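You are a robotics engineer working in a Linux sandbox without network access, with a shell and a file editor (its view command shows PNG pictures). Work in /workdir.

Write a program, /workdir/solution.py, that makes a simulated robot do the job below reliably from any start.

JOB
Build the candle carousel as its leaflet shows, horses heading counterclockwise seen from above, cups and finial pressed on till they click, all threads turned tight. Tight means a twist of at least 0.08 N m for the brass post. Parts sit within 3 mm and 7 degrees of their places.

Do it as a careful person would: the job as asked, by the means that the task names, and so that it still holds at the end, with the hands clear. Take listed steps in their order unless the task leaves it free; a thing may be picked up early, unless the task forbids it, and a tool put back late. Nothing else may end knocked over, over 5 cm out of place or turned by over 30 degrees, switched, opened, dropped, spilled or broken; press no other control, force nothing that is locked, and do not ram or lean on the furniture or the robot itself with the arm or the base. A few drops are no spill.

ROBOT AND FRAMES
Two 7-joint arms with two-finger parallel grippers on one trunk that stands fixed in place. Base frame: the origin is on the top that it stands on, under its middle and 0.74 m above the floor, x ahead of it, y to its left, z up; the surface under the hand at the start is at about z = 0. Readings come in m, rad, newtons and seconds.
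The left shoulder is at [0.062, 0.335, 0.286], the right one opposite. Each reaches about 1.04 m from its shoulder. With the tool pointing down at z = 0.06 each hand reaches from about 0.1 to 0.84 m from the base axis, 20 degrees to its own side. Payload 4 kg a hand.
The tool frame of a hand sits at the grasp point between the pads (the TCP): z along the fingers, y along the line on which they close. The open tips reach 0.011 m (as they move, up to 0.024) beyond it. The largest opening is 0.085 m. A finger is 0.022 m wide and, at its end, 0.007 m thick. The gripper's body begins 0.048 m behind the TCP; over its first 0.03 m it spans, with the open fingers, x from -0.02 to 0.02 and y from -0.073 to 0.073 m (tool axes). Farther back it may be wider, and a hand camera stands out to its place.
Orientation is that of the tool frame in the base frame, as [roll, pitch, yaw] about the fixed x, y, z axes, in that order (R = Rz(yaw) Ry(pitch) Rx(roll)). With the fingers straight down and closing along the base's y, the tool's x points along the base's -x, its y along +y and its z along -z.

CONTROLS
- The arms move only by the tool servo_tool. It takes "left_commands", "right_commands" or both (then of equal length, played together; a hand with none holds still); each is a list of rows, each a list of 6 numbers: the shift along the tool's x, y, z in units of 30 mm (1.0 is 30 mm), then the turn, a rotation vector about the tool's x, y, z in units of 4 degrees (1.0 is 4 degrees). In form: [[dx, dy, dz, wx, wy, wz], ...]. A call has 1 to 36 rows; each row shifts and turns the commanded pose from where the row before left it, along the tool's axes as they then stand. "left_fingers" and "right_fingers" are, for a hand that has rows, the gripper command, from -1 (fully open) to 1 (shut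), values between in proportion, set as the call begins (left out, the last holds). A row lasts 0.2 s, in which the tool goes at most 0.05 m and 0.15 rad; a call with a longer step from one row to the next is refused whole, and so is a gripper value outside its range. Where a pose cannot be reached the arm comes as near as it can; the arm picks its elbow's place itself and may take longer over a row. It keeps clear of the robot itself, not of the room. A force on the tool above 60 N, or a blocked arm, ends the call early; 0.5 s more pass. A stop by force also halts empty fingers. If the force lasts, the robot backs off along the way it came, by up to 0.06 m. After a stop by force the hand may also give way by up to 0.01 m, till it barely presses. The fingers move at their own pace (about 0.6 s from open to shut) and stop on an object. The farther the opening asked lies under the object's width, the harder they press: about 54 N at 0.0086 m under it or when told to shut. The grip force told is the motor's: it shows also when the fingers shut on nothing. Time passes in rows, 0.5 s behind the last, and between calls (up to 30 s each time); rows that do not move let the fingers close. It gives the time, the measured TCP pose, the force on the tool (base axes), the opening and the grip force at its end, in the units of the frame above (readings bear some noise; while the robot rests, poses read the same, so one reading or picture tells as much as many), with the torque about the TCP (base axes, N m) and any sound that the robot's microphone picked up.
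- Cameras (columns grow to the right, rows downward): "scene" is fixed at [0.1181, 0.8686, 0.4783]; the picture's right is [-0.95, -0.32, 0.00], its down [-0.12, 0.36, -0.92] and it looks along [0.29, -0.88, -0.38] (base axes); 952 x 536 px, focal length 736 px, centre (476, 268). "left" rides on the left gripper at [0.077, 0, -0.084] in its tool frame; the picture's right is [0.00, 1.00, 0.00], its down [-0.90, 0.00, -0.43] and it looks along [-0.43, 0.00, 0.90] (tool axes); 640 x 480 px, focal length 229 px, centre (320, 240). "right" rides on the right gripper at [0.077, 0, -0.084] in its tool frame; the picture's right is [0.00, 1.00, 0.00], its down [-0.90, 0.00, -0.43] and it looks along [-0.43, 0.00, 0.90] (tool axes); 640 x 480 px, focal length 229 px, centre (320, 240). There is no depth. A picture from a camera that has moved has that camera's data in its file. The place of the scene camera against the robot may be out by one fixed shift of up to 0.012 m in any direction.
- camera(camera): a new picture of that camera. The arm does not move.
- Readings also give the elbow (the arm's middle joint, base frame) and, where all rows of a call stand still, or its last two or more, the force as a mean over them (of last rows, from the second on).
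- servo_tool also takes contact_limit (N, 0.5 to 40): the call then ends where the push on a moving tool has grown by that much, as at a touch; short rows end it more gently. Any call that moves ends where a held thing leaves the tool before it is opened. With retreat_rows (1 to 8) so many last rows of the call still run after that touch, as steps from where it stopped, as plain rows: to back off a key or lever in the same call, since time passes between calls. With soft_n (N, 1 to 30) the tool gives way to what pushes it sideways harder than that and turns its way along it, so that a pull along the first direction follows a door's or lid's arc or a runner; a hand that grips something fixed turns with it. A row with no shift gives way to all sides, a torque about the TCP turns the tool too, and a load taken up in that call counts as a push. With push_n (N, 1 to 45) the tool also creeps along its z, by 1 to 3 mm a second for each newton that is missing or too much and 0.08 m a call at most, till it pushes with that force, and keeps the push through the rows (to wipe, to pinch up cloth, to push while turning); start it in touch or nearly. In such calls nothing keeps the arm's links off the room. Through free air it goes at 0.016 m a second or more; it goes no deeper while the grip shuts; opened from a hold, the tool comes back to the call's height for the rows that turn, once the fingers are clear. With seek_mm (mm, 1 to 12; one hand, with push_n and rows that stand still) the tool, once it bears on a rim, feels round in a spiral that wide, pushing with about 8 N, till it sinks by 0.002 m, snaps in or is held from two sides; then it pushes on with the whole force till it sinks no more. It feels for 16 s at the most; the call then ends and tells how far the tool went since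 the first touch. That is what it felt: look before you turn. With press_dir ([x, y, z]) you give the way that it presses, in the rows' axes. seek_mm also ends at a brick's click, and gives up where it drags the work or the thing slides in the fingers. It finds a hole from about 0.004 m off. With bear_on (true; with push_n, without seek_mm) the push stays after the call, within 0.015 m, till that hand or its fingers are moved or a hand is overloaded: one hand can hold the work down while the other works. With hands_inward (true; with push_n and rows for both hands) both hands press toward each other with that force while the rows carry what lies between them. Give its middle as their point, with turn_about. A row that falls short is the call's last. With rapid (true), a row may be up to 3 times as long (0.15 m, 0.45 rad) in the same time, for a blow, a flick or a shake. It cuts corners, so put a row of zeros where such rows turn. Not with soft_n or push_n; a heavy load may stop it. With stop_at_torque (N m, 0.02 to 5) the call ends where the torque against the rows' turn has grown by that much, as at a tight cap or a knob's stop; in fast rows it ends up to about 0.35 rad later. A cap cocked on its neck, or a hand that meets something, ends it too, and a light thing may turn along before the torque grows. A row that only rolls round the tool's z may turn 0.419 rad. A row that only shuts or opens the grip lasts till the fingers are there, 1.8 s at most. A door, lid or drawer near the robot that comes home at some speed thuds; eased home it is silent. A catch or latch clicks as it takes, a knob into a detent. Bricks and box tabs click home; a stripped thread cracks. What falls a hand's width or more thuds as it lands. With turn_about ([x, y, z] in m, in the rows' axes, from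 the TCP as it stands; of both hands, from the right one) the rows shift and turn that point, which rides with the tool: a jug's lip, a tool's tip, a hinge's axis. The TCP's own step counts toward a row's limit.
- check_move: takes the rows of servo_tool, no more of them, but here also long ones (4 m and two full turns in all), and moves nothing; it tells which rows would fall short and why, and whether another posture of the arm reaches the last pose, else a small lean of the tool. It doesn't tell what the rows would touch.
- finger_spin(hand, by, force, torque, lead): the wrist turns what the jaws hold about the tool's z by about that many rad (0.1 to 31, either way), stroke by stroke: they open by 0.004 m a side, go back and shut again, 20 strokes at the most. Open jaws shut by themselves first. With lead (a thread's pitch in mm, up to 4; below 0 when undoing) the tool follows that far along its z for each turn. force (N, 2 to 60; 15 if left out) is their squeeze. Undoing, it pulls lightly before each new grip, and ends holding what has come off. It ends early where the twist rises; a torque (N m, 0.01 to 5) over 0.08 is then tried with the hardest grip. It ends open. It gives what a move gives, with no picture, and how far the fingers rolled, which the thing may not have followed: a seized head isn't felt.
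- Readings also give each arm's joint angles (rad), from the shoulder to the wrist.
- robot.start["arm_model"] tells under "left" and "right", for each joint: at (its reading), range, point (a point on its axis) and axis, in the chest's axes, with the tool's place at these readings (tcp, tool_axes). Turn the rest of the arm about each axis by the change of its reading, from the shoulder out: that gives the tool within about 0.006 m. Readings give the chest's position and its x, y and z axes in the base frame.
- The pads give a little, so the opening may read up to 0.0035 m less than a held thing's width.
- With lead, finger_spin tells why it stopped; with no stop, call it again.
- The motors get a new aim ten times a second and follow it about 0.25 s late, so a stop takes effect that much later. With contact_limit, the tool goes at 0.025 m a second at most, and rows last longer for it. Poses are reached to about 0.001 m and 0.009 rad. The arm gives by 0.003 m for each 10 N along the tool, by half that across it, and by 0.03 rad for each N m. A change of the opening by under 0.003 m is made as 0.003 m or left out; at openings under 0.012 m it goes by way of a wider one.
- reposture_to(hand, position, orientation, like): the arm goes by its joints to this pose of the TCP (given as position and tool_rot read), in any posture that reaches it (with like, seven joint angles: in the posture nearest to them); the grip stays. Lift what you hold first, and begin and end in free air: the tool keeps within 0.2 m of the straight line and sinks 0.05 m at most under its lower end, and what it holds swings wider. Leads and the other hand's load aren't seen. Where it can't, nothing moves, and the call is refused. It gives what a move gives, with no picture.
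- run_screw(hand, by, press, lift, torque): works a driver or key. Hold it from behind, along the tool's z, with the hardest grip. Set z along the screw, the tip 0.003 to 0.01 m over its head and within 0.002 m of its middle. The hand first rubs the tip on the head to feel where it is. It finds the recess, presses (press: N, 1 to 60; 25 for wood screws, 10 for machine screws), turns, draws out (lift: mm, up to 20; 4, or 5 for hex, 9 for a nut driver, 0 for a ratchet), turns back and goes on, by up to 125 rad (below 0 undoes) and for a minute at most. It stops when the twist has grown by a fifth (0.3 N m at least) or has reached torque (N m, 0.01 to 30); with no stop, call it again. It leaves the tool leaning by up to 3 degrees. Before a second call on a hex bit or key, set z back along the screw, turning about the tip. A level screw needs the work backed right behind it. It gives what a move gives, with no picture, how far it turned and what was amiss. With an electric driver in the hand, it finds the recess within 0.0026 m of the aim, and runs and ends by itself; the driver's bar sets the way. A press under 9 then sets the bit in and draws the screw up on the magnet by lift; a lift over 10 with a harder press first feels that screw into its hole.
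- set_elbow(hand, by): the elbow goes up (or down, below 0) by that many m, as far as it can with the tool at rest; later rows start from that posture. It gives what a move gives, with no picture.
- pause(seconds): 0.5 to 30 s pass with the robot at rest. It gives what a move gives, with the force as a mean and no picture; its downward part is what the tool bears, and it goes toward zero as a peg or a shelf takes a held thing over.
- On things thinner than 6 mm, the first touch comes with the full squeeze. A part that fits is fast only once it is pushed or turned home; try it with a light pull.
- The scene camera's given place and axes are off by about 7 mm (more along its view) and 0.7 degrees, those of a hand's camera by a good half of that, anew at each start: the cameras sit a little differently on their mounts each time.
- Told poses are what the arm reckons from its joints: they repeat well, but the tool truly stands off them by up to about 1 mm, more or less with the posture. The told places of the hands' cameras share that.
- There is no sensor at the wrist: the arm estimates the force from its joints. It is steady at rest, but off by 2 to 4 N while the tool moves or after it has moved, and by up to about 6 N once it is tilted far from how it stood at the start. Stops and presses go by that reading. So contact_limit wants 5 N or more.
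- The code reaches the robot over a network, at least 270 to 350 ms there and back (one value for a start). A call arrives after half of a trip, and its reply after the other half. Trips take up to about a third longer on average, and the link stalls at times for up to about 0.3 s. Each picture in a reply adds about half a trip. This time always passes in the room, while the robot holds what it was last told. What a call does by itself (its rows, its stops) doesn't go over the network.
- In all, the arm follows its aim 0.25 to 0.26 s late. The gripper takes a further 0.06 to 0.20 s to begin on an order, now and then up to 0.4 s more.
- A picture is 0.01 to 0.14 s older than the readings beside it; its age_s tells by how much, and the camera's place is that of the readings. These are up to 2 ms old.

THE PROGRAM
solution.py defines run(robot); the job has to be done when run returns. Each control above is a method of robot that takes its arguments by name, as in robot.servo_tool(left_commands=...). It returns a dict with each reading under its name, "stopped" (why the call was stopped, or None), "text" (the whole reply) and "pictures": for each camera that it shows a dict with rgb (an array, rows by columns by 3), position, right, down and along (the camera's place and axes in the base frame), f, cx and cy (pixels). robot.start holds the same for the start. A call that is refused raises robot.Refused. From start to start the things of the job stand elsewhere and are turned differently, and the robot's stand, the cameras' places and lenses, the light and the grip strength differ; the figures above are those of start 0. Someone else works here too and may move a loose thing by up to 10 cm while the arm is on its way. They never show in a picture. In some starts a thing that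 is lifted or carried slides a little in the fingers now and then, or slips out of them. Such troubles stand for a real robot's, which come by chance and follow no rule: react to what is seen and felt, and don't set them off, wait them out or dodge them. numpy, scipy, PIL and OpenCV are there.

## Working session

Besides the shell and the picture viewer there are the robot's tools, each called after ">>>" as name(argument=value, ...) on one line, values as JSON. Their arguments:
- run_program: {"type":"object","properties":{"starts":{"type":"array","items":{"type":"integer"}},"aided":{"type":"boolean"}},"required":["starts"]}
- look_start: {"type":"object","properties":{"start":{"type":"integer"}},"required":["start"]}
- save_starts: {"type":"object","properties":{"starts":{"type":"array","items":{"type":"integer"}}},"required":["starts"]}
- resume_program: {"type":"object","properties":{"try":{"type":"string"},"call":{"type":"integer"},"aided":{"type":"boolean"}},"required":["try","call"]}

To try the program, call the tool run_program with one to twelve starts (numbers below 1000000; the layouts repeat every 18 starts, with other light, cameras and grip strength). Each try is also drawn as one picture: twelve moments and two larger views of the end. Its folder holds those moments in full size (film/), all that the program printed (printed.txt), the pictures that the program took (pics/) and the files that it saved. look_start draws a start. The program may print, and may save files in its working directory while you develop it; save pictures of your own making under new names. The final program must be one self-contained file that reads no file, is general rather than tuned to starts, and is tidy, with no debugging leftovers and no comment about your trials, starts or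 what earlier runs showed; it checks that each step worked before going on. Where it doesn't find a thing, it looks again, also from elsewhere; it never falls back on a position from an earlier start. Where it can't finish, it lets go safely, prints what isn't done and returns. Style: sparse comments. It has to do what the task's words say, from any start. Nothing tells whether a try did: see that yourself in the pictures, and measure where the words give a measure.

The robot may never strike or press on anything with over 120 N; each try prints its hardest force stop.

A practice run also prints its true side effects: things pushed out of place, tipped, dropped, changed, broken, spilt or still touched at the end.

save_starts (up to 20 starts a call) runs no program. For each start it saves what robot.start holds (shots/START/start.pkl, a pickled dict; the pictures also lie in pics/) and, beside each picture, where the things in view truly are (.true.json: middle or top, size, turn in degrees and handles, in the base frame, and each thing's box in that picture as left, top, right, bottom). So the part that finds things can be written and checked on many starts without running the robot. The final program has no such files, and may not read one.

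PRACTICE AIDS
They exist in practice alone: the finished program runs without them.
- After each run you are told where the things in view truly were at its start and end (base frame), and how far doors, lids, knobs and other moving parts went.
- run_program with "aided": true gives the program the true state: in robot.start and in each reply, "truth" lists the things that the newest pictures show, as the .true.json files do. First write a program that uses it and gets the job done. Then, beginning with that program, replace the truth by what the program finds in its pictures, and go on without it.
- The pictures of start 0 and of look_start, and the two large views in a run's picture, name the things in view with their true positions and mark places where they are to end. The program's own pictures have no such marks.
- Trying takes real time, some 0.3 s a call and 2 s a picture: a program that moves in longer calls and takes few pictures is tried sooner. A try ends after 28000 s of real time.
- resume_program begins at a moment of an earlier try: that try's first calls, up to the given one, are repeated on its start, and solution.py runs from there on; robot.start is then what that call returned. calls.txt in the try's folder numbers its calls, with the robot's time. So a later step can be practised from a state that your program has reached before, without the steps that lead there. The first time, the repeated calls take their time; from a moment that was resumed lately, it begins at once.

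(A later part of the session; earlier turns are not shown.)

>>> run_program(starts=[108,110,111,114,115,118], aided=true)

```text
start 108: the program ran to its end; ended at 2784 s after 965 calls; force stops 0; side effects: none; picture: runs/030_start108/film.png
truly, at the start (base frame, m): carousel base middle [0.333, -0.03, 0.016], turned -90.0 degrees; carousel turntable middle [0.392, 0.383, 0.067], turned -85.0 degrees; carousel horse middle [0.115, 0.107, 0.029], turned -131.0 degrees; carousel horse middle [0.259, 0.245, 0.029], turned 148.0 degrees; carousel horse middle [0.174, 0.248, 0.029], turned -86.0 degrees; striped canopy middle [0.387, 0.197, 0.021], turned 53.0 degrees; wooden fan middle [0.433, -0.255, 0.013], turned -80.0 degrees; short red candle middle [0.262, 0.138, 0.027], turned 148.0 degrees; short red candle middle [0.478, 0.018, 0.027], turned -32.0 degrees; short red candle middle [0.196, -0.068, 0.027], turned -175.0 degrees; short red candle middle [0.159, -0.06, 0.027], turned 72.0 degrees; brass post middle [0.502, 0.236, 0.086], turned 25.0 degrees; yellow finial middle [0.496, -0.045, 0.012], turned 75.0 degrees; candle cup middle [0.135, -0.005, 0.013], turned 162.0 degrees; candle cup middle [0.164, -0.183, 0.013], turned -58.0 degrees; candle cup middle [0.206, -0.272, 0.013], turned -134.0 degrees
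truly, at the end (base frame, m): carousel base middle [0.333, -0.029, 0.016], turned -91.0 degrees; carousel turntable middle [0.333, -0.028, 0.103], turned -117.0 degrees; carousel horse middle [0.299, -0.01, 0.069], turned -116.0 degrees; carousel horse middle [0.366, -0.007, 0.069], turned 123.0 degrees; carousel horse middle [0.336, -0.067, 0.069], turned 3.0 degrees; striped canopy middle [0.334, -0.028, 0.127], turned 104.0 degrees; wooden fan middle [0.333, -0.028, 0.161], turned -30.0 degrees; short red candle middle [0.275, 0.031, 0.061], turned 72.0 degrees; short red candle middle [0.392, -0.089, 0.061], turned 174.0 degrees; short red candle middle [0.273, -0.088, 0.061], turned 35.0 degrees; short red candle middle [0.394, 0.03, 0.061], turned 87.0 degrees; brass post middle [0.333, -0.029, 0.108], turned 31.0 degrees; yellow finial middle [0.363, -0.039, 0.176], turned -124.0 degrees; candle cup middle [0.392, -0.089, 0.035], turned -49.0 degrees; candle cup middle [0.275, 0.031, 0.035], turned -118.0 degrees; candle cup middle [0.393, 0.03, 0.035], turned 104.0 degrees
Trouble: dropped
Trouble: dropped
Trouble: dropped
Trouble: a finial is missing
Trouble: a finial is missing
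Trouble: a finial is missing
Trouble: a finial is missing
Trouble: a finial is missing
Trouble: a finial is missing
Trouble: a finial is missing
Not done: finial

start 110: the program ran to its end; ended at 2018 s after 647 calls; force stops 0; side effects: none; picture: runs/030_start110/film.png
truly, at the start (base frame, m): carousel base middle [0.333, 0.07, 0.016], turned -90.0 degrees; carousel turntable middle [0.309, 0.297, 0.067], turned 74.0 degrees; carousel horse middle [0.185, 0.218, 0.029], turned -170.0 degrees; carousel horse middle [0.116, 0.247, 0.029], turned 75.0 degrees; carousel horse middle [0.306, 0.46, 0.029], turned -118.0 degrees; striped canopy middle [0.483, 0.25, 0.021], turned -90.0 degrees; wooden fan middle [0.433, -0.155, 0.013], turned -80.0 degrees; short red candle middle [0.19, 0.003, 0.027], turned -160.0 degrees; short red candle middle [0.167, 0.107, 0.027], turned -87.0 degrees; short red candle middle [0.204, -0.285, 0.027], turned -155.0 degrees; short red candle middle [0.194, -0.065, 0.027], turned 177.0 degrees; brass post middle [0.53, 0.394, 0.086], turned 17.0 degrees; yellow finial middle [0.492, 0.141, 0.012], turned -76.0 degrees; candle cup middle [0.102, 0.052, 0.013], turned -37.0 degrees; candle cup middle [0.218, -0.13, 0.013], turned -11.0 degrees; candle cup middle [0.069, -0.184, 0.013], turned 152.0 degrees
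truly, at the end (base frame, m): carousel base middle [0.333, 0.071, 0.016], turned -91.0 degrees; carousel turntable middle [0.333, 0.071, 0.103], turned -121.0 degrees; carousel horse middle [0.366, 0.09, 0.069], turned 119.0 degrees; striped canopy middle [0.332, 0.071, 0.127], turned 149.0 degrees; wooden fan middle [0.333, 0.071, 0.161], turned -14.0 degrees; short red candle middle [0.275, 0.132, 0.061], turned -57.0 degrees; short red candle middle [0.394, 0.129, 0.061], turned -58.0 degrees; short red candle middle [0.392, 0.01, 0.061], turned -156.0 degrees; short red candle middle [0.272, 0.013, 0.061], turned 26.0 degrees; yellow finial middle [0.333, 0.071, 0.205], turned -111.0 degrees; candle cup middle [0.275, 0.132, 0.035], turned 90.0 degrees; candle cup middle [0.394, 0.129, 0.035], turned -132.0 degrees; candle cup middle [0.273, 0.013, 0.035], turned 94.0 degrees; candle cup middle [0.391, 0.011, 0.035], turned -137.0 degrees; fountain base middle [0.333, -0.63, 0.054], turned -90.0 degrees; steel tower middle [0.443, -0.445, 0.066], turned -90.0 degrees
Trouble: the cup is not where it was
Trouble: dropped
Trouble: the hand did not get there
Trouble: the hand did not get there
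Trouble: dropped
Trouble: dropped
Trouble: dropped
The carousel is built.

start 111: the program ran to its end; ended at 2090 s after 753 calls; force stops 0; side effects: none; picture: runs/030_start111/film.png
truly, at the start (base frame, m): carousel base middle [0.333, 0.07, 0.016], turned -90.0 degrees; carousel turntable middle [0.313, 0.304, 0.067], turned 85.0 degrees; carousel horse middle [0.357, 0.415, 0.029], turned 130.0 degrees; carousel horse middle [0.505, 0.389, 0.029], turned -43.0 degrees; carousel horse middle [0.251, 0.449, 0.029], turned -75.0 degrees; striped canopy middle [0.451, 0.267, 0.021], turned 1.0 degrees; wooden fan middle [0.433, -0.155, 0.013], turned -80.0 degrees; short red candle middle [0.089, 0.007, 0.027], turned -168.0 degrees; short red candle middle [0.198, -0.059, 0.027], turned 14.0 degrees; short red candle middle [0.23, -0.101, 0.027], turned -21.0 degrees; short red candle middle [0.072, -0.134, 0.027], turned 46.0 degrees; brass post middle [0.449, 0.365, 0.086], turned 0.0 degrees; yellow finial middle [0.486, 0.134, 0.012], turned -28.0 degrees; candle cup middle [0.129, 0.083, 0.013], turned 35.0 degrees; candle cup middle [0.482, 0.004, 0.013], turned 177.0 degrees; candle cup middle [0.122, -0.194, 0.013], turned -79.0 degrees
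truly, at the end (base frame, m): carousel base middle [0.332, 0.074, 0.016], turned -92.0 degrees; carousel turntable middle [0.332, 0.074, 0.103], turned -136.0 degrees; carousel horse middle [0.37, 0.082, 0.069], turned 104.0 degrees; carousel horse middle [0.305, 0.102, 0.069], turned -136.0 degrees; carousel horse middle [0.321, 0.036, 0.069], turned -16.0 degrees; striped canopy middle [0.332, 0.074, 0.127], turned -122.0 degrees; wooden fan middle [0.332, 0.074, 0.161], turned -17.0 degrees; short red candle middle [0.274, 0.135, 0.061], turned -64.0 degrees; short red candle middle [0.394, 0.132, 0.061], turned 42.0 degrees; short red candle middle [0.271, 0.016, 0.061], turned -172.0 degrees; short red candle middle [0.39, 0.013, 0.061], turned -30.0 degrees; brass post middle [0.332, 0.074, 0.108], turned -146.0 degrees; yellow finial middle [0.332, 0.074, 0.205], turned 165.0 degrees; candle cup middle [0.274, 0.135, 0.035], turned 124.0 degrees; candle cup middle [0.271, 0.016, 0.035], turned -108.0 degrees; candle cup middle [0.39, 0.013, 0.035], turned -33.0 degrees
Trouble: dropped
Trouble: there is no room to put the horse down
Trouble: dropped
The carousel is built.

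start 114: the program ran to its end; ended at 1913 s after 636 calls; force stops 0; side effects: none; picture: runs/030_start114/film.png
truly, at the start (base frame, m): carousel base middle [0.333, 0.17, 0.016], turned -90.0 degrees; carousel turntable middle [0.237, 0.51, 0.067], turned -166.0 degrees; carousel horse middle [0.296, 0.322, 0.029], turned 135.0 degrees; carousel horse middle [0.34, 0.454, 0.029], turned -68.0 degrees; striped canopy middle [0.455, 0.355, 0.021], turned -94.0 degrees; wooden fan middle [0.433, -0.055, 0.013], turned -80.0 degrees; short red candle middle [0.199, 0.087, 0.027], turned -144.0 degrees; short red candle middle [0.223, -0.077, 0.027], turned -24.0 degrees; short red candle middle [0.346, -0.189, 0.027], turned -87.0 degrees; brass post middle [0.458, 0.497, 0.086], turned 28.0 degrees; yellow finial middle [0.501, 0.164, 0.012], turned 139.0 degrees; candle cup middle [0.217, 0.317, 0.013], turned -172.0 degrees; candle cup middle [0.123, -0.003, 0.013], turned 125.0 degrees; candle cup middle [0.189, -0.249, 0.013], turned -27.0 degrees; candle cup middle [0.194, -0.158, 0.013], turned -143.0 degrees; large tier middle [0.483, -0.233, 0.017], turned -90.0 degrees
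truly, at the end (base frame, m): carousel base middle [0.333, 0.166, 0.016], turned -99.0 degrees; carousel turntable middle [0.333, 0.165, 0.103], turned -163.0 degrees; carousel horse middle [0.306, 0.137, 0.069], turned -43.0 degrees; carousel horse middle [0.372, 0.156, 0.069], turned 77.0 degrees; carousel horse middle [0.323, 0.203, 0.069], turned -163.0 degrees; striped canopy middle [0.333, 0.165, 0.127], turned -23.0 degrees; wooden fan middle [0.334, 0.166, 0.161], turned -68.0 degrees; short red candle middle [0.383, 0.098, 0.061], turned -108.0 degrees; short red candle middle [0.401, 0.216, 0.061], turned 149.0 degrees; short red candle middle [0.283, 0.234, 0.061], turned -170.0 degrees; brass post middle [0.333, 0.166, 0.108], turned -129.0 degrees; yellow finial middle [0.333, 0.166, 0.205], turned 98.0 degrees; candle cup middle [0.284, 0.234, 0.035], turned -96.0 degrees; candle cup middle [0.266, 0.116, 0.035], turned -42.0 degrees; candle cup middle [0.401, 0.216, 0.035], turned -156.0 degrees; candle cup middle [0.383, 0.098, 0.035], turned -60.0 degrees
Trouble: dropped
Trouble: dropped
Trouble: dropped
Trouble: dropped
The carousel is built.

start 115: the program ran to its end; ended at 3894 s after 1076 calls; force stops 0; side effects: carousel horse1 is still touched; picture: runs/030_start115/film.png
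truly, at the start (base frame, m): carousel base middle [0.333, 0.07, 0.016], turned -90.0 degrees; carousel turntable middle [0.286, 0.382, 0.067], turned 123.0 degrees; carousel horse middle [0.195, 0.507, 0.029], turned 119.0 degrees; carousel horse middle [0.251, 0.226, 0.029], turned -66.0 degrees; carousel horse middle [0.404, 0.452, 0.029], turned -72.0 degrees; striped canopy middle [0.457, 0.27, 0.021], turned -107.0 degrees; wooden fan middle [0.433, -0.155, 0.013], turned -80.0 degrees; short red candle middle [0.157, -0.338, 0.027], turned 77.0 degrees; short red candle middle [0.143, -0.005, 0.027], turned -12.0 degrees; short red candle middle [0.243, -0.209, 0.027], turned -62.0 degrees; short red candle middle [0.202, -0.005, 0.027], turned 102.0 degrees; brass post middle [0.464, 0.394, 0.086], turned -3.0 degrees; yellow finial middle [0.488, -0.003, 0.012], turned 106.0 degrees; candle cup middle [0.137, 0.104, 0.013], turned -10.0 degrees; candle cup middle [0.183, -0.133, 0.013], turned 137.0 degrees; candle cup middle [0.122, -0.081, 0.013], turned -180.0 degrees
truly, at the end (base frame, m): carousel base middle [0.333, 0.071, 0.016], turned -89.0 degrees; carousel turntable middle [0.333, 0.07, 0.103], turned 37.0 degrees; carousel horse middle [0.338, 0.111, 0.121], turned 162.0 degrees; carousel horse middle [0.294, 0.066, 0.069], turned -82.0 degrees; carousel horse middle [0.357, 0.039, 0.069], turned 37.0 degrees; striped canopy middle [0.159, -0.101, 0.021], turned 60.0 degrees; wooden fan middle [0.461, 0.459, 0.013], turned -165.0 degrees; short red candle middle [0.273, 0.129, 0.061], turned 26.0 degrees; short red candle middle [0.392, 0.131, 0.061], turned -1.0 degrees; short red candle middle [0.393, 0.013, 0.061], turned -123.0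 degrees; short red candle middle [0.275, 0.011, 0.061], turned -58.0 degrees; brass post middle [0.333, 0.071, 0.108], turned -124.0 degrees; yellow finial middle [0.461, 0.018, 0.012], turned 158.0 degrees; candle cup middle [0.273, 0.129, 0.035], turned 124.0 degrees; candle cup middle [0.393, 0.012, 0.035], turned 32.0 degrees; candle cup middle [0.392, 0.131, 0.035], turned 46.0 degrees
Trouble: dropped
Trouble: the turntable is not where it was
Trouble: dropped
Trouble: dropped
Trouble: dropped
Trouble: the horse slipped out
Trouble: there is no way to get a horse to its place
Trouble: there is no way to get a horse to its place
Trouble: the horse is not where it was
Trouble: the horse is not to be seen in its place
Trouble: there is no way to get a horse to its place
Trouble: there is no way to get a horse to its place
Trouble: the horse slipped out
Trouble: the hand did not get there
Trouble: there is no room to put the horse down
Trouble: there is no room to put the horse down
Trouble: there is no room to put the horse down
Trouble: there is no room to put the horse down
Stopped: there is no room to put the horse down
Not done: horse, canopy, fan, finial

start 118: the program ran to its end; ended at 2560 s after 682 calls; force stops 0; side effects: none; picture: runs/030_start118/film.png
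truly, at the start (base frame, m): carousel base middle [0.321, 0.066, 0.016], turned -90.0 degrees; carousel turntable middle [0.249, 0.292, 0.067], turned 122.0 degrees; carousel horse middle [0.162, 0.151, 0.029], turned -125.0 degrees; carousel horse middle [0.317, 0.444, 0.029], turned 81.0 degrees; carousel horse middle [0.563, 0.402, 0.029], turned -162.0 degrees; striped canopy middle [0.483, 0.25, 0.021], turned -90.0 degrees; wooden fan middle [0.433, -0.155, 0.013], turned -80.0 degrees; short red candle middle [0.183, 0.006, 0.027], turned 155.0 degrees; short red candle middle [0.513, 0.068, 0.027], turned -107.0 degrees; short red candle middle [0.109, -0.191, 0.027], turned 175.0 degrees; short red candle middle [0.13, 0.03, 0.027], turned 103.0 degrees; brass post middle [0.503, 0.367, 0.086], turned 5.0 degrees; yellow finial middle [0.414, 0.369, 0.012], turned 11.0 degrees; candle cup middle [0.108, -0.049, 0.013], turned -144.0 degrees; candle cup middle [0.229, -0.124, 0.013], turned -124.0 degrees; candle cup middle [0.189, -0.27, 0.013], turned -46.0 degrees
truly, at the end (base frame, m): carousel base middle [0.318, 0.067, 0.016], turned -100.0 degrees; carousel turntable middle [0.319, 0.067, 0.103], turned 68.0 degrees; carousel horse middle [0.314, 0.106, 0.069], turned -172.0 degrees; carousel horse middle [0.288, 0.043, 0.069], turned -52.0 degrees; carousel horse middle [0.355, 0.053, 0.069], turned 68.0 degrees; striped canopy middle [0.318, 0.067, 0.127], turned 48.0 degrees; wooden fan middle [0.319, 0.067, 0.161], turned 21.0 degrees; short red candle middle [0.27, 0.136, 0.061], turned -95.0 degrees; short red candle middle [0.387, 0.116, 0.061], turned 94.0 degrees; short red candle middle [0.25, 0.019, 0.061], turned 15.0 degrees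; short red candle middle [0.367, -0.001, 0.061], turned 20.0 degrees; yellow finial middle [0.318, 0.067, 0.205], turned -69.0 degrees; candle cup middle [0.27, 0.136, 0.035], turned -2.0 degrees; candle cup middle [0.25, 0.019, 0.035], turned -105.0 degrees; candle cup middle [0.367, -0.001, 0.035], turned -100.0 degrees; candle cup middle [0.387, 0.116, 0.035], turned 117.0 degrees
Trouble: dropped
The carousel is built.
```

```bash
cd /workdir; python stats.py 030_start115 030_start110 030_start111 030_start118 | cut -c1-700
```

```text
030_start115 
 post | l0/0 | hov0.90 0.84 | *DROP post 21/22 [343 125 71] yaw -155 lean 24 | !!dropped | *found post [338 115 36] yaw 69 lean 93 TRUTH [308 34 32] z [ | *found post [338 115 39] yaw 118 lean 94 TRUTH [308 34 32] z  
 post | *drag post | *found post [317 77 38] yaw 158 lean 96 TRUTH [291 -4 30] z [ | *found post [317 77 38] yaw 158 lean 96 TRUTH [291 -4 30] z [ 
 post | l36/60 | hov0.84 0.84 | SETDOWN 
 turn | r20/20 | !!the turntable is not where it was | *gone turntable False [280 379 0 ] yaw -6 lean 0 | *found turntable [188 363 0 ] yaw 3 lean 0 TRUTH [189 363 67] | *found turntable [188 363 0 ] yaw 3 lean 0 TRUTH [189 363 67] 
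 turn | r20/20 | hov0.90 0.96 | *DROP turntable 6/46 [212 308 127] yaw -4 lean 9 | !!dropped | *found turntable [209 300 0 ] yaw 115 lean 0 TRUTH [210 300 6 | *found turntable [209 300 0 ] yaw 115 lean 0 TRUTH [210 300 6 
 hors | r0/0 | hov0.55 0.67 -0.08 | SETDOWN 
 fini | r28/60 | hov0.84 0.88 | *DROP finial 18/36 [392 28 203] yaw 58 lean 79 | !!dropped | *gone candle True [391 129 34 ] yaw 0 lean 0 | *found candle PLACED@392,129,60 l0/0 e2 | *found finial [452 27 11] yaw -102 lean 88 TRUTH [450 8 12] z | *gone candle True [392 10 34 ] yaw -74 lean 0 | *found candle PLACED@392,130,60 l0/0 e2 | *found candle PLACED@393,11,60 l0/0 e2 | *found finial [452 27 11] yaw -101 lean 88 TRUTH [450 8 12] z 
 fini | *drag finial | *found finial [468 37 11] yaw -111 lean 88 TRUTH [461 18 12]  | *gone horse True [342 109 40 ] yaw 167 lean 0 | *found finial [468 37 11] yaw -111 lean 88 TRUTH [461 18 12]  
 hors | l0/0 | hov0.81 0.91 | SETDOWN 
 hors | l0/0 | hov0.70 0.82 | *DROP canopy 10/19 [251 -31 119] yaw -130 lean 3 | !!dropped | *found canopy [276 4 49] yaw -141 lean 59 TRUTH [261 -7 61] z | *found horse [293 62 44] yaw 109 lean 18 TRUTH [303 60 70] z  | *found canopy [276 4 49] yaw -141 lean 59 TRUTH [261 -7 61] z | *found horse [292 62 44] yaw 110 lean 18 TRUTH [303 60 70] z  
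 hors | l39/20 | hov0.70 0.87 | SETDOWN 
 hors | *turn | *drag horse | *gone horse True [343 109 40 ] yaw 164 lean 0 | *gone horse True [360 43 40 ] yaw 44 lean 0 | *found horse [338 111 44 ] yaw 164 lean 13 TRUTH [345 108 72] | *found horse [360 43 57] yaw -140 lean 59 TRUTH [378 62 68] z | *found horse [340 110 43] yaw 165 lean 12 TRUTH [345 108 72]  | *found horse [341 110 43] yaw 165 lean 12 TRUTH [345 108 72]  | *found horse [359 44 59 ] yaw -134 lean 61 TRUTH [378 62 68]  | *found horse [341 110 43] yaw 165 lean 12 TRUTH [345 108 72]  
 hors | l22/40 | hov0.55 0.51 0.10 | !!the horse slipped out | *found horse [340 110 43] yaw 165 lean 12 TRUTH [345 108 72]  | *found horse [341 110 43] yaw 165 lean 12 TRUTH [345 108 72]  
 hors | *turn | *drag horse | *drag horse | *drag horse | !!there is no way to get a horse to its pl | *gone horse False [341 110 43] yaw 165 lean 12 | *found horse [341 110 43] yaw 165 lean 12 TRUTH [345 108 72]  | *found horse [341 110 43] yaw 165 lean 12 TRUTH [345 108 72]  
 hors | *turn | *drag horse | *drag horse | *drag horse | !!there is no way to get a horse to its pl | *found horse [359 41 64 ] yaw 48 lean 82 TRUTH [378 62 68] z  | *found horse [340 109 43] yaw 166 lean 12 TRUTH [345 108 72]  | *found horse [337 109 44 ] yaw 164 lean 13 TRUTH [345 108 72] | *found horse [358 41 64 ] yaw 46 lean 82 TRUTH [378 62 68] z  | *found horse [341 110 43] yaw 165 lean 12 TRUTH [345 108 72]  | *found horse [341 110 43] yaw 165 lean 12 TRUTH [345 108 72]  
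 hors | l32/50 | hov0.68 0.61 0.12 | SETDOWN 
 hors | l30/30 | !!the horse is not where it was | *gone horse False [441 -98 0] yaw 0 lean 0 | *found horse [450 -98 0 ] yaw 0 lean 0 TRUTH [ 450 -100 29] z | *found horse [450 -98 0 ] yaw 1 lean 0 TRUTH [ 450 -100 29] z 
 hors | l30/30 | hov0.69 0.69 0.62 | hand -2,-2,-1 | SEEK | !!the horse is not to be seen in its place | *found horse PLACED@359,42,68 l0/0 e2 | *found horse PLACED@359,42,68 l0/0 e2 
 hors | *turn | *drag horse | *drag horse | !!there is no way to get a horse to its pl 
 hors | *turn | *drag horse | *drag horse | !!there is no way to get a horse to its pl | *found horse PLACED@296,65,68 l0/0 e1 | *found horse [346 108 43] yaw 158 lean 12 TRUTH [351 106 72]  | *found horse PLACED@295,65,68 l0/0 e1 | *found horse [346 108 43] yaw 158 lean 12 TRUTH [351 106 72]  
 hors | r42/30 | hov0.79 0.62 -0.04 | !!the horse slipped out | *found horse [363 99 64 ] yaw 156 lean 82 TRUTH [338 111 66]  | *found horse [362 100 59] yaw 170 lean 75 TRUTH [338 111 66]  
 hors | r45/30 | hov0.55 0.69 -0.03 | !!the hand did not get there 
 hors | !!there is no room to put the horse down 
 hors | !!there is no room to put the horse down 
 hors | !!there is no room to put the horse down 
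 hors | !!there is no room to put the horse down | !!Stopped: there is no room to put the hor | !!Not done: horse, canopy, fan, finial
030_start110 
 cup | l0/0 | !!the cup is not where it was | *gone cup False [ 67 -183 0 ] yaw 0 lean 0 | *found cup [ 61 -242 0 ] yaw 0 lean 0 TRUTH [ 61 -242 13] z [ 
 turn | r10/10 | hov0.87 0.96 | *DROP turntable 29/35 [313 106 279] yaw -33 lean 4 | !!dropped | *found turntable [302 138 75] yaw -0 lean 120 TRUTH [273 187  | *found turntable [302 138 76] yaw -65 lean 120 TRUTH [273 187 
 turn | r21/11 | !!the hand did not get there 
 turn | r21/11 | !!the hand did not get there | *found turntable [302 138 75] yaw 8 lean 120 TRUTH [273 187 4 | *found turntable [302 138 76] yaw -11 lean 120 TRUTH [273 187 
 turn | r11/1 | hov0.69 0.72 | SETDOWN 
 cano | l0/0 | hov0.78 0.86 | *DROP canopy 15/18 [361 91 224 ] yaw -79 lean 1 | !!dropped | *found canopy [482 8 -0] yaw -138 lean 0 TRUTH [485 10 21] z  | *found canopy [483 9 -0] yaw -78 lean 0 TRUTH [485 10 21] z [ 
 fan | l0/0 | hov0.81 0.97 | *DROP fan 7/16 [411 -80 153] yaw 39 lean 24 | !!dropped | *found fan [415 -80 9] yaw 39 lean 8 TRUTH [418 -82 23] z [-0 | *found fan [415 -80 9] yaw 39 lean 8 TRUTH [418 -82 23] z [-0 
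 fini | l48/40 | hov0.89 0.85 | *DROP finial 30/52 [326 100 213] yaw 67 lean 35 | !!dropped | *found finial [404 260 11] yaw -93 lean 88 TRUTH [405 240 12] | *found finial [404 259 11] yaw -93 lean 88 TRUTH [405 240 12] 
 fini | r8/8 | hov0.85 0.78 | SETDOWN 
 fini | r48/40 | hov0.91 0.76 | hand 1,0,1 | SEEK | snap25 | pl 0.76 1.00 | !!The carousel is built.
030_start111 
 turn | r10/10 | hov0.87 0.96 | *DROP turntable 21/32 [347 129 225] yaw 117 lean 1 | !!dropped | *gone horse False [504 385 0 ] yaw -41 lean 0 | *gone horse False [258 448 0 ] yaw -72 lean 0 | *gone horse False [356 408 0 ] yaw 143 lean 0 | *found turntable [457 347 56] yaw 54 lean 110 TRUTH [401 373  | *found horse [371 367 0] yaw 150 lean 2 TRUTH [372 367 29] z  | *found horse [520 367 0 ] yaw -44 lean 0 TRUTH [521 368 29] z | *found horse [292 509 7] yaw -56 lean 91 TRUTH [316 524 7] z  | *found turntable [458 349 56] yaw -60 lean 110 TRUTH [401 373 | *found horse [372 368 1] yaw 150 lean 2 TRUTH [372 367 29] z  | *found horse [521 368 0 ] yaw -44 lean 0 TRUTH [521 368 29] z | *found hors
 turn | *drag turntable | *found turntable [452 355 56] yaw 57 lean 110 TRUTH [394 377  | *found turntable [452 355 56] yaw -87 lean 110 TRUTH [394 377 
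 turn | *drag turntable | *found turntable [448 369 56] yaw 64 lean 110 TRUTH [387 384  | *found turntable [448 369 56] yaw -14 lean 110 TRUTH [387 384 
 turn | *drag turntable | *found turntable [445 377 56] yaw -35 lean 110 TRUTH [383 386 | *found turntable [444 376 56] yaw 54 lean 110 TRUTH [383 386  
 turn | *drag turntable | *found turntable [446 397 56] yaw 57 lean 110 TRUTH [384 398  | *found turntable [446 397 56] yaw 25 lean 110 TRUTH [384 398  
 turn | l12/11 | hov0.89 0.91 | SETDOWN 
 hors | l41/50 | hov0.71 0.70 -0.04 | !!there is no room to put the horse down 
 hors | SETDOWN 
 hors | l41/50 | hov0.66 0.66 -0.11 | SETDOWN 
 fini | r28/60 | hov0.81 0.87 | *DROP finial 17/42 [431 48 192] yaw 164 lean 54 | !!dropped | *found finial [501 6 0 ] yaw 0 lean 0 TRUTH [502 7 20] z [0,  | *found finial [501 6 0 ] yaw 0 lean 0 TRUTH [502 7 20] z [0,  
 fini | l0/0 | hov0.89 0.86 | hand -1,-0,0 | snap25 | pl 0.81 1.00 | !!The carousel is built.
030_start118 
 fan | l0/0 | hov0.78 0.89 | *DROP fan 16/23 [368 -4 224] yaw -74 lean 6 | !!dropped | *gone candle True [250 20 34 ] yaw -161 lean 0 | *found fan [ 470 -128 26] yaw -100 lean 179 TRUTH [ 470 -128  | *found candle PLACED@250,20,60 l0/0 e1 | *found fan [ 470 -128 27] yaw 124 lean 179 TRUTH [ 470 -128 1 | *gone candle True [368 -1 34 ] yaw -85 lean 0 | *found candle PLACED@251,19,60 l0/0 e2 | *found candle PLACED@368,-1,60 l0/0 e3 
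 fan | *drag fan | *found fan [ 439 -161 27 ] yaw 34 lean 176 | *found fan [ 439 -161 27 ] yaw -10 lean 176 
 fan | *drag fan | *found fan [ 422 -120 27 ] yaw 34 lean 176 TRUTH [ 421 -121 1 | *found fan [ 422 -120 27 ] yaw 34 lean 176 TRUTH [ 421 -121 1 
 fan | *drag fan | *found fan [ 438 -161 27 ] yaw 79 lean 176 TRUTH [ 438 -162 1 | *found fan [ 438 -161 27 ] yaw 79 lean 176 TRUTH [ 438 -162 1 
 fan | *drag fan | *found fan [ 423 -122 27 ] yaw 34 lean 176 TRUTH [ 422 -123 1 | *found fan [ 423 -123 27 ] yaw -10 lean 176 TRUTH [ 422 -123  
 fan | *drag fan | *found fan [ 440 -164 27 ] yaw 79 lean 176 TRUTH [ 440 -165 1 | *found fan [ 440 -164 27 ] yaw 79 lean 176 TRUTH [ 440 -165 1 
 fan | *drag fan | *found fan [ 424 -124 27 ] yaw 34 lean 176 TRUTH [ 423 -125 1 | *found fan [ 424 -124 27 ] yaw 34 lean 176 TRUTH [ 423 -125 1 
 fan | *drag fan | *found fan [ 442 -165 27 ] yaw 34 lean 176 | *found fan [ 442 -165 27 ] yaw -10 lean 176 
 fan | *drag fan | *found fan [429 -91 27 ] yaw 124 lean 179 TRUTH [429 -91 13]  | *found fan [429 -91 27 ] yaw 169 lean 179 TRUTH [429 -91 13]  
 fan | *drag fan | *found fan [ 430 -171 0 ] yaw 33 lean 0 TRUTH [ 430 -172 13]  | *found fan [ 430 -171 0 ] yaw 33 lean 0 TRUTH [ 430 -172 13]  
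 fini | r38/50 | hov0.91 0.87 | hand 1,1,-1 | snap | pl 0.83 1.00 | !!The carousel is built.
```

```bash
cd /workdir && ls && wc -l src/*.py && cat build.sh
```

```text
build.sh
cal0.pkl
cal1.pkl
calall.py
dev.py
dev4.py
dims.json
dims.py
dims2.py
exp
found
lg.sh
lib0.py
montage.py
pics
pics.py
replay.py
resume.txt
runs
seeks.py
shots
solution.py
src
src_old
src_v1
src_v2
src_v3
src_v4
src_v5
start0
stats.py
sub.py
t1.py
t10.py
t11.py
t12.py
t12old.py
t13.py
t14.py
t15.py
t16.py
t17.py
t18.py
t19.py
t2.py
t20.py
t21.py
t22.py
t23.py
t24.py
t25.py
t26.py
t27.py
t28.py
t29.py
t3.py
t30.py
t31.py
t32.py
t33.py
t4.py
t5.py
t6.py
t7.py
t8.py
t9.py
truth.pkl
v
  155 src/a_geom.py
   95 src/b_shapes.py
  188 src/c_arm.py
  314 src/d_vision.py
  245 src/e_find.py
  260 src/f_plan.py
  326 src/g_scene.py
  337 src/h_task.py
 1920 total
#!/bin/bash
cd /workdir
cat src/*.py "$@" > solution.py
python3 -c "import ast;ast.parse(open('solution.py').read())"
```

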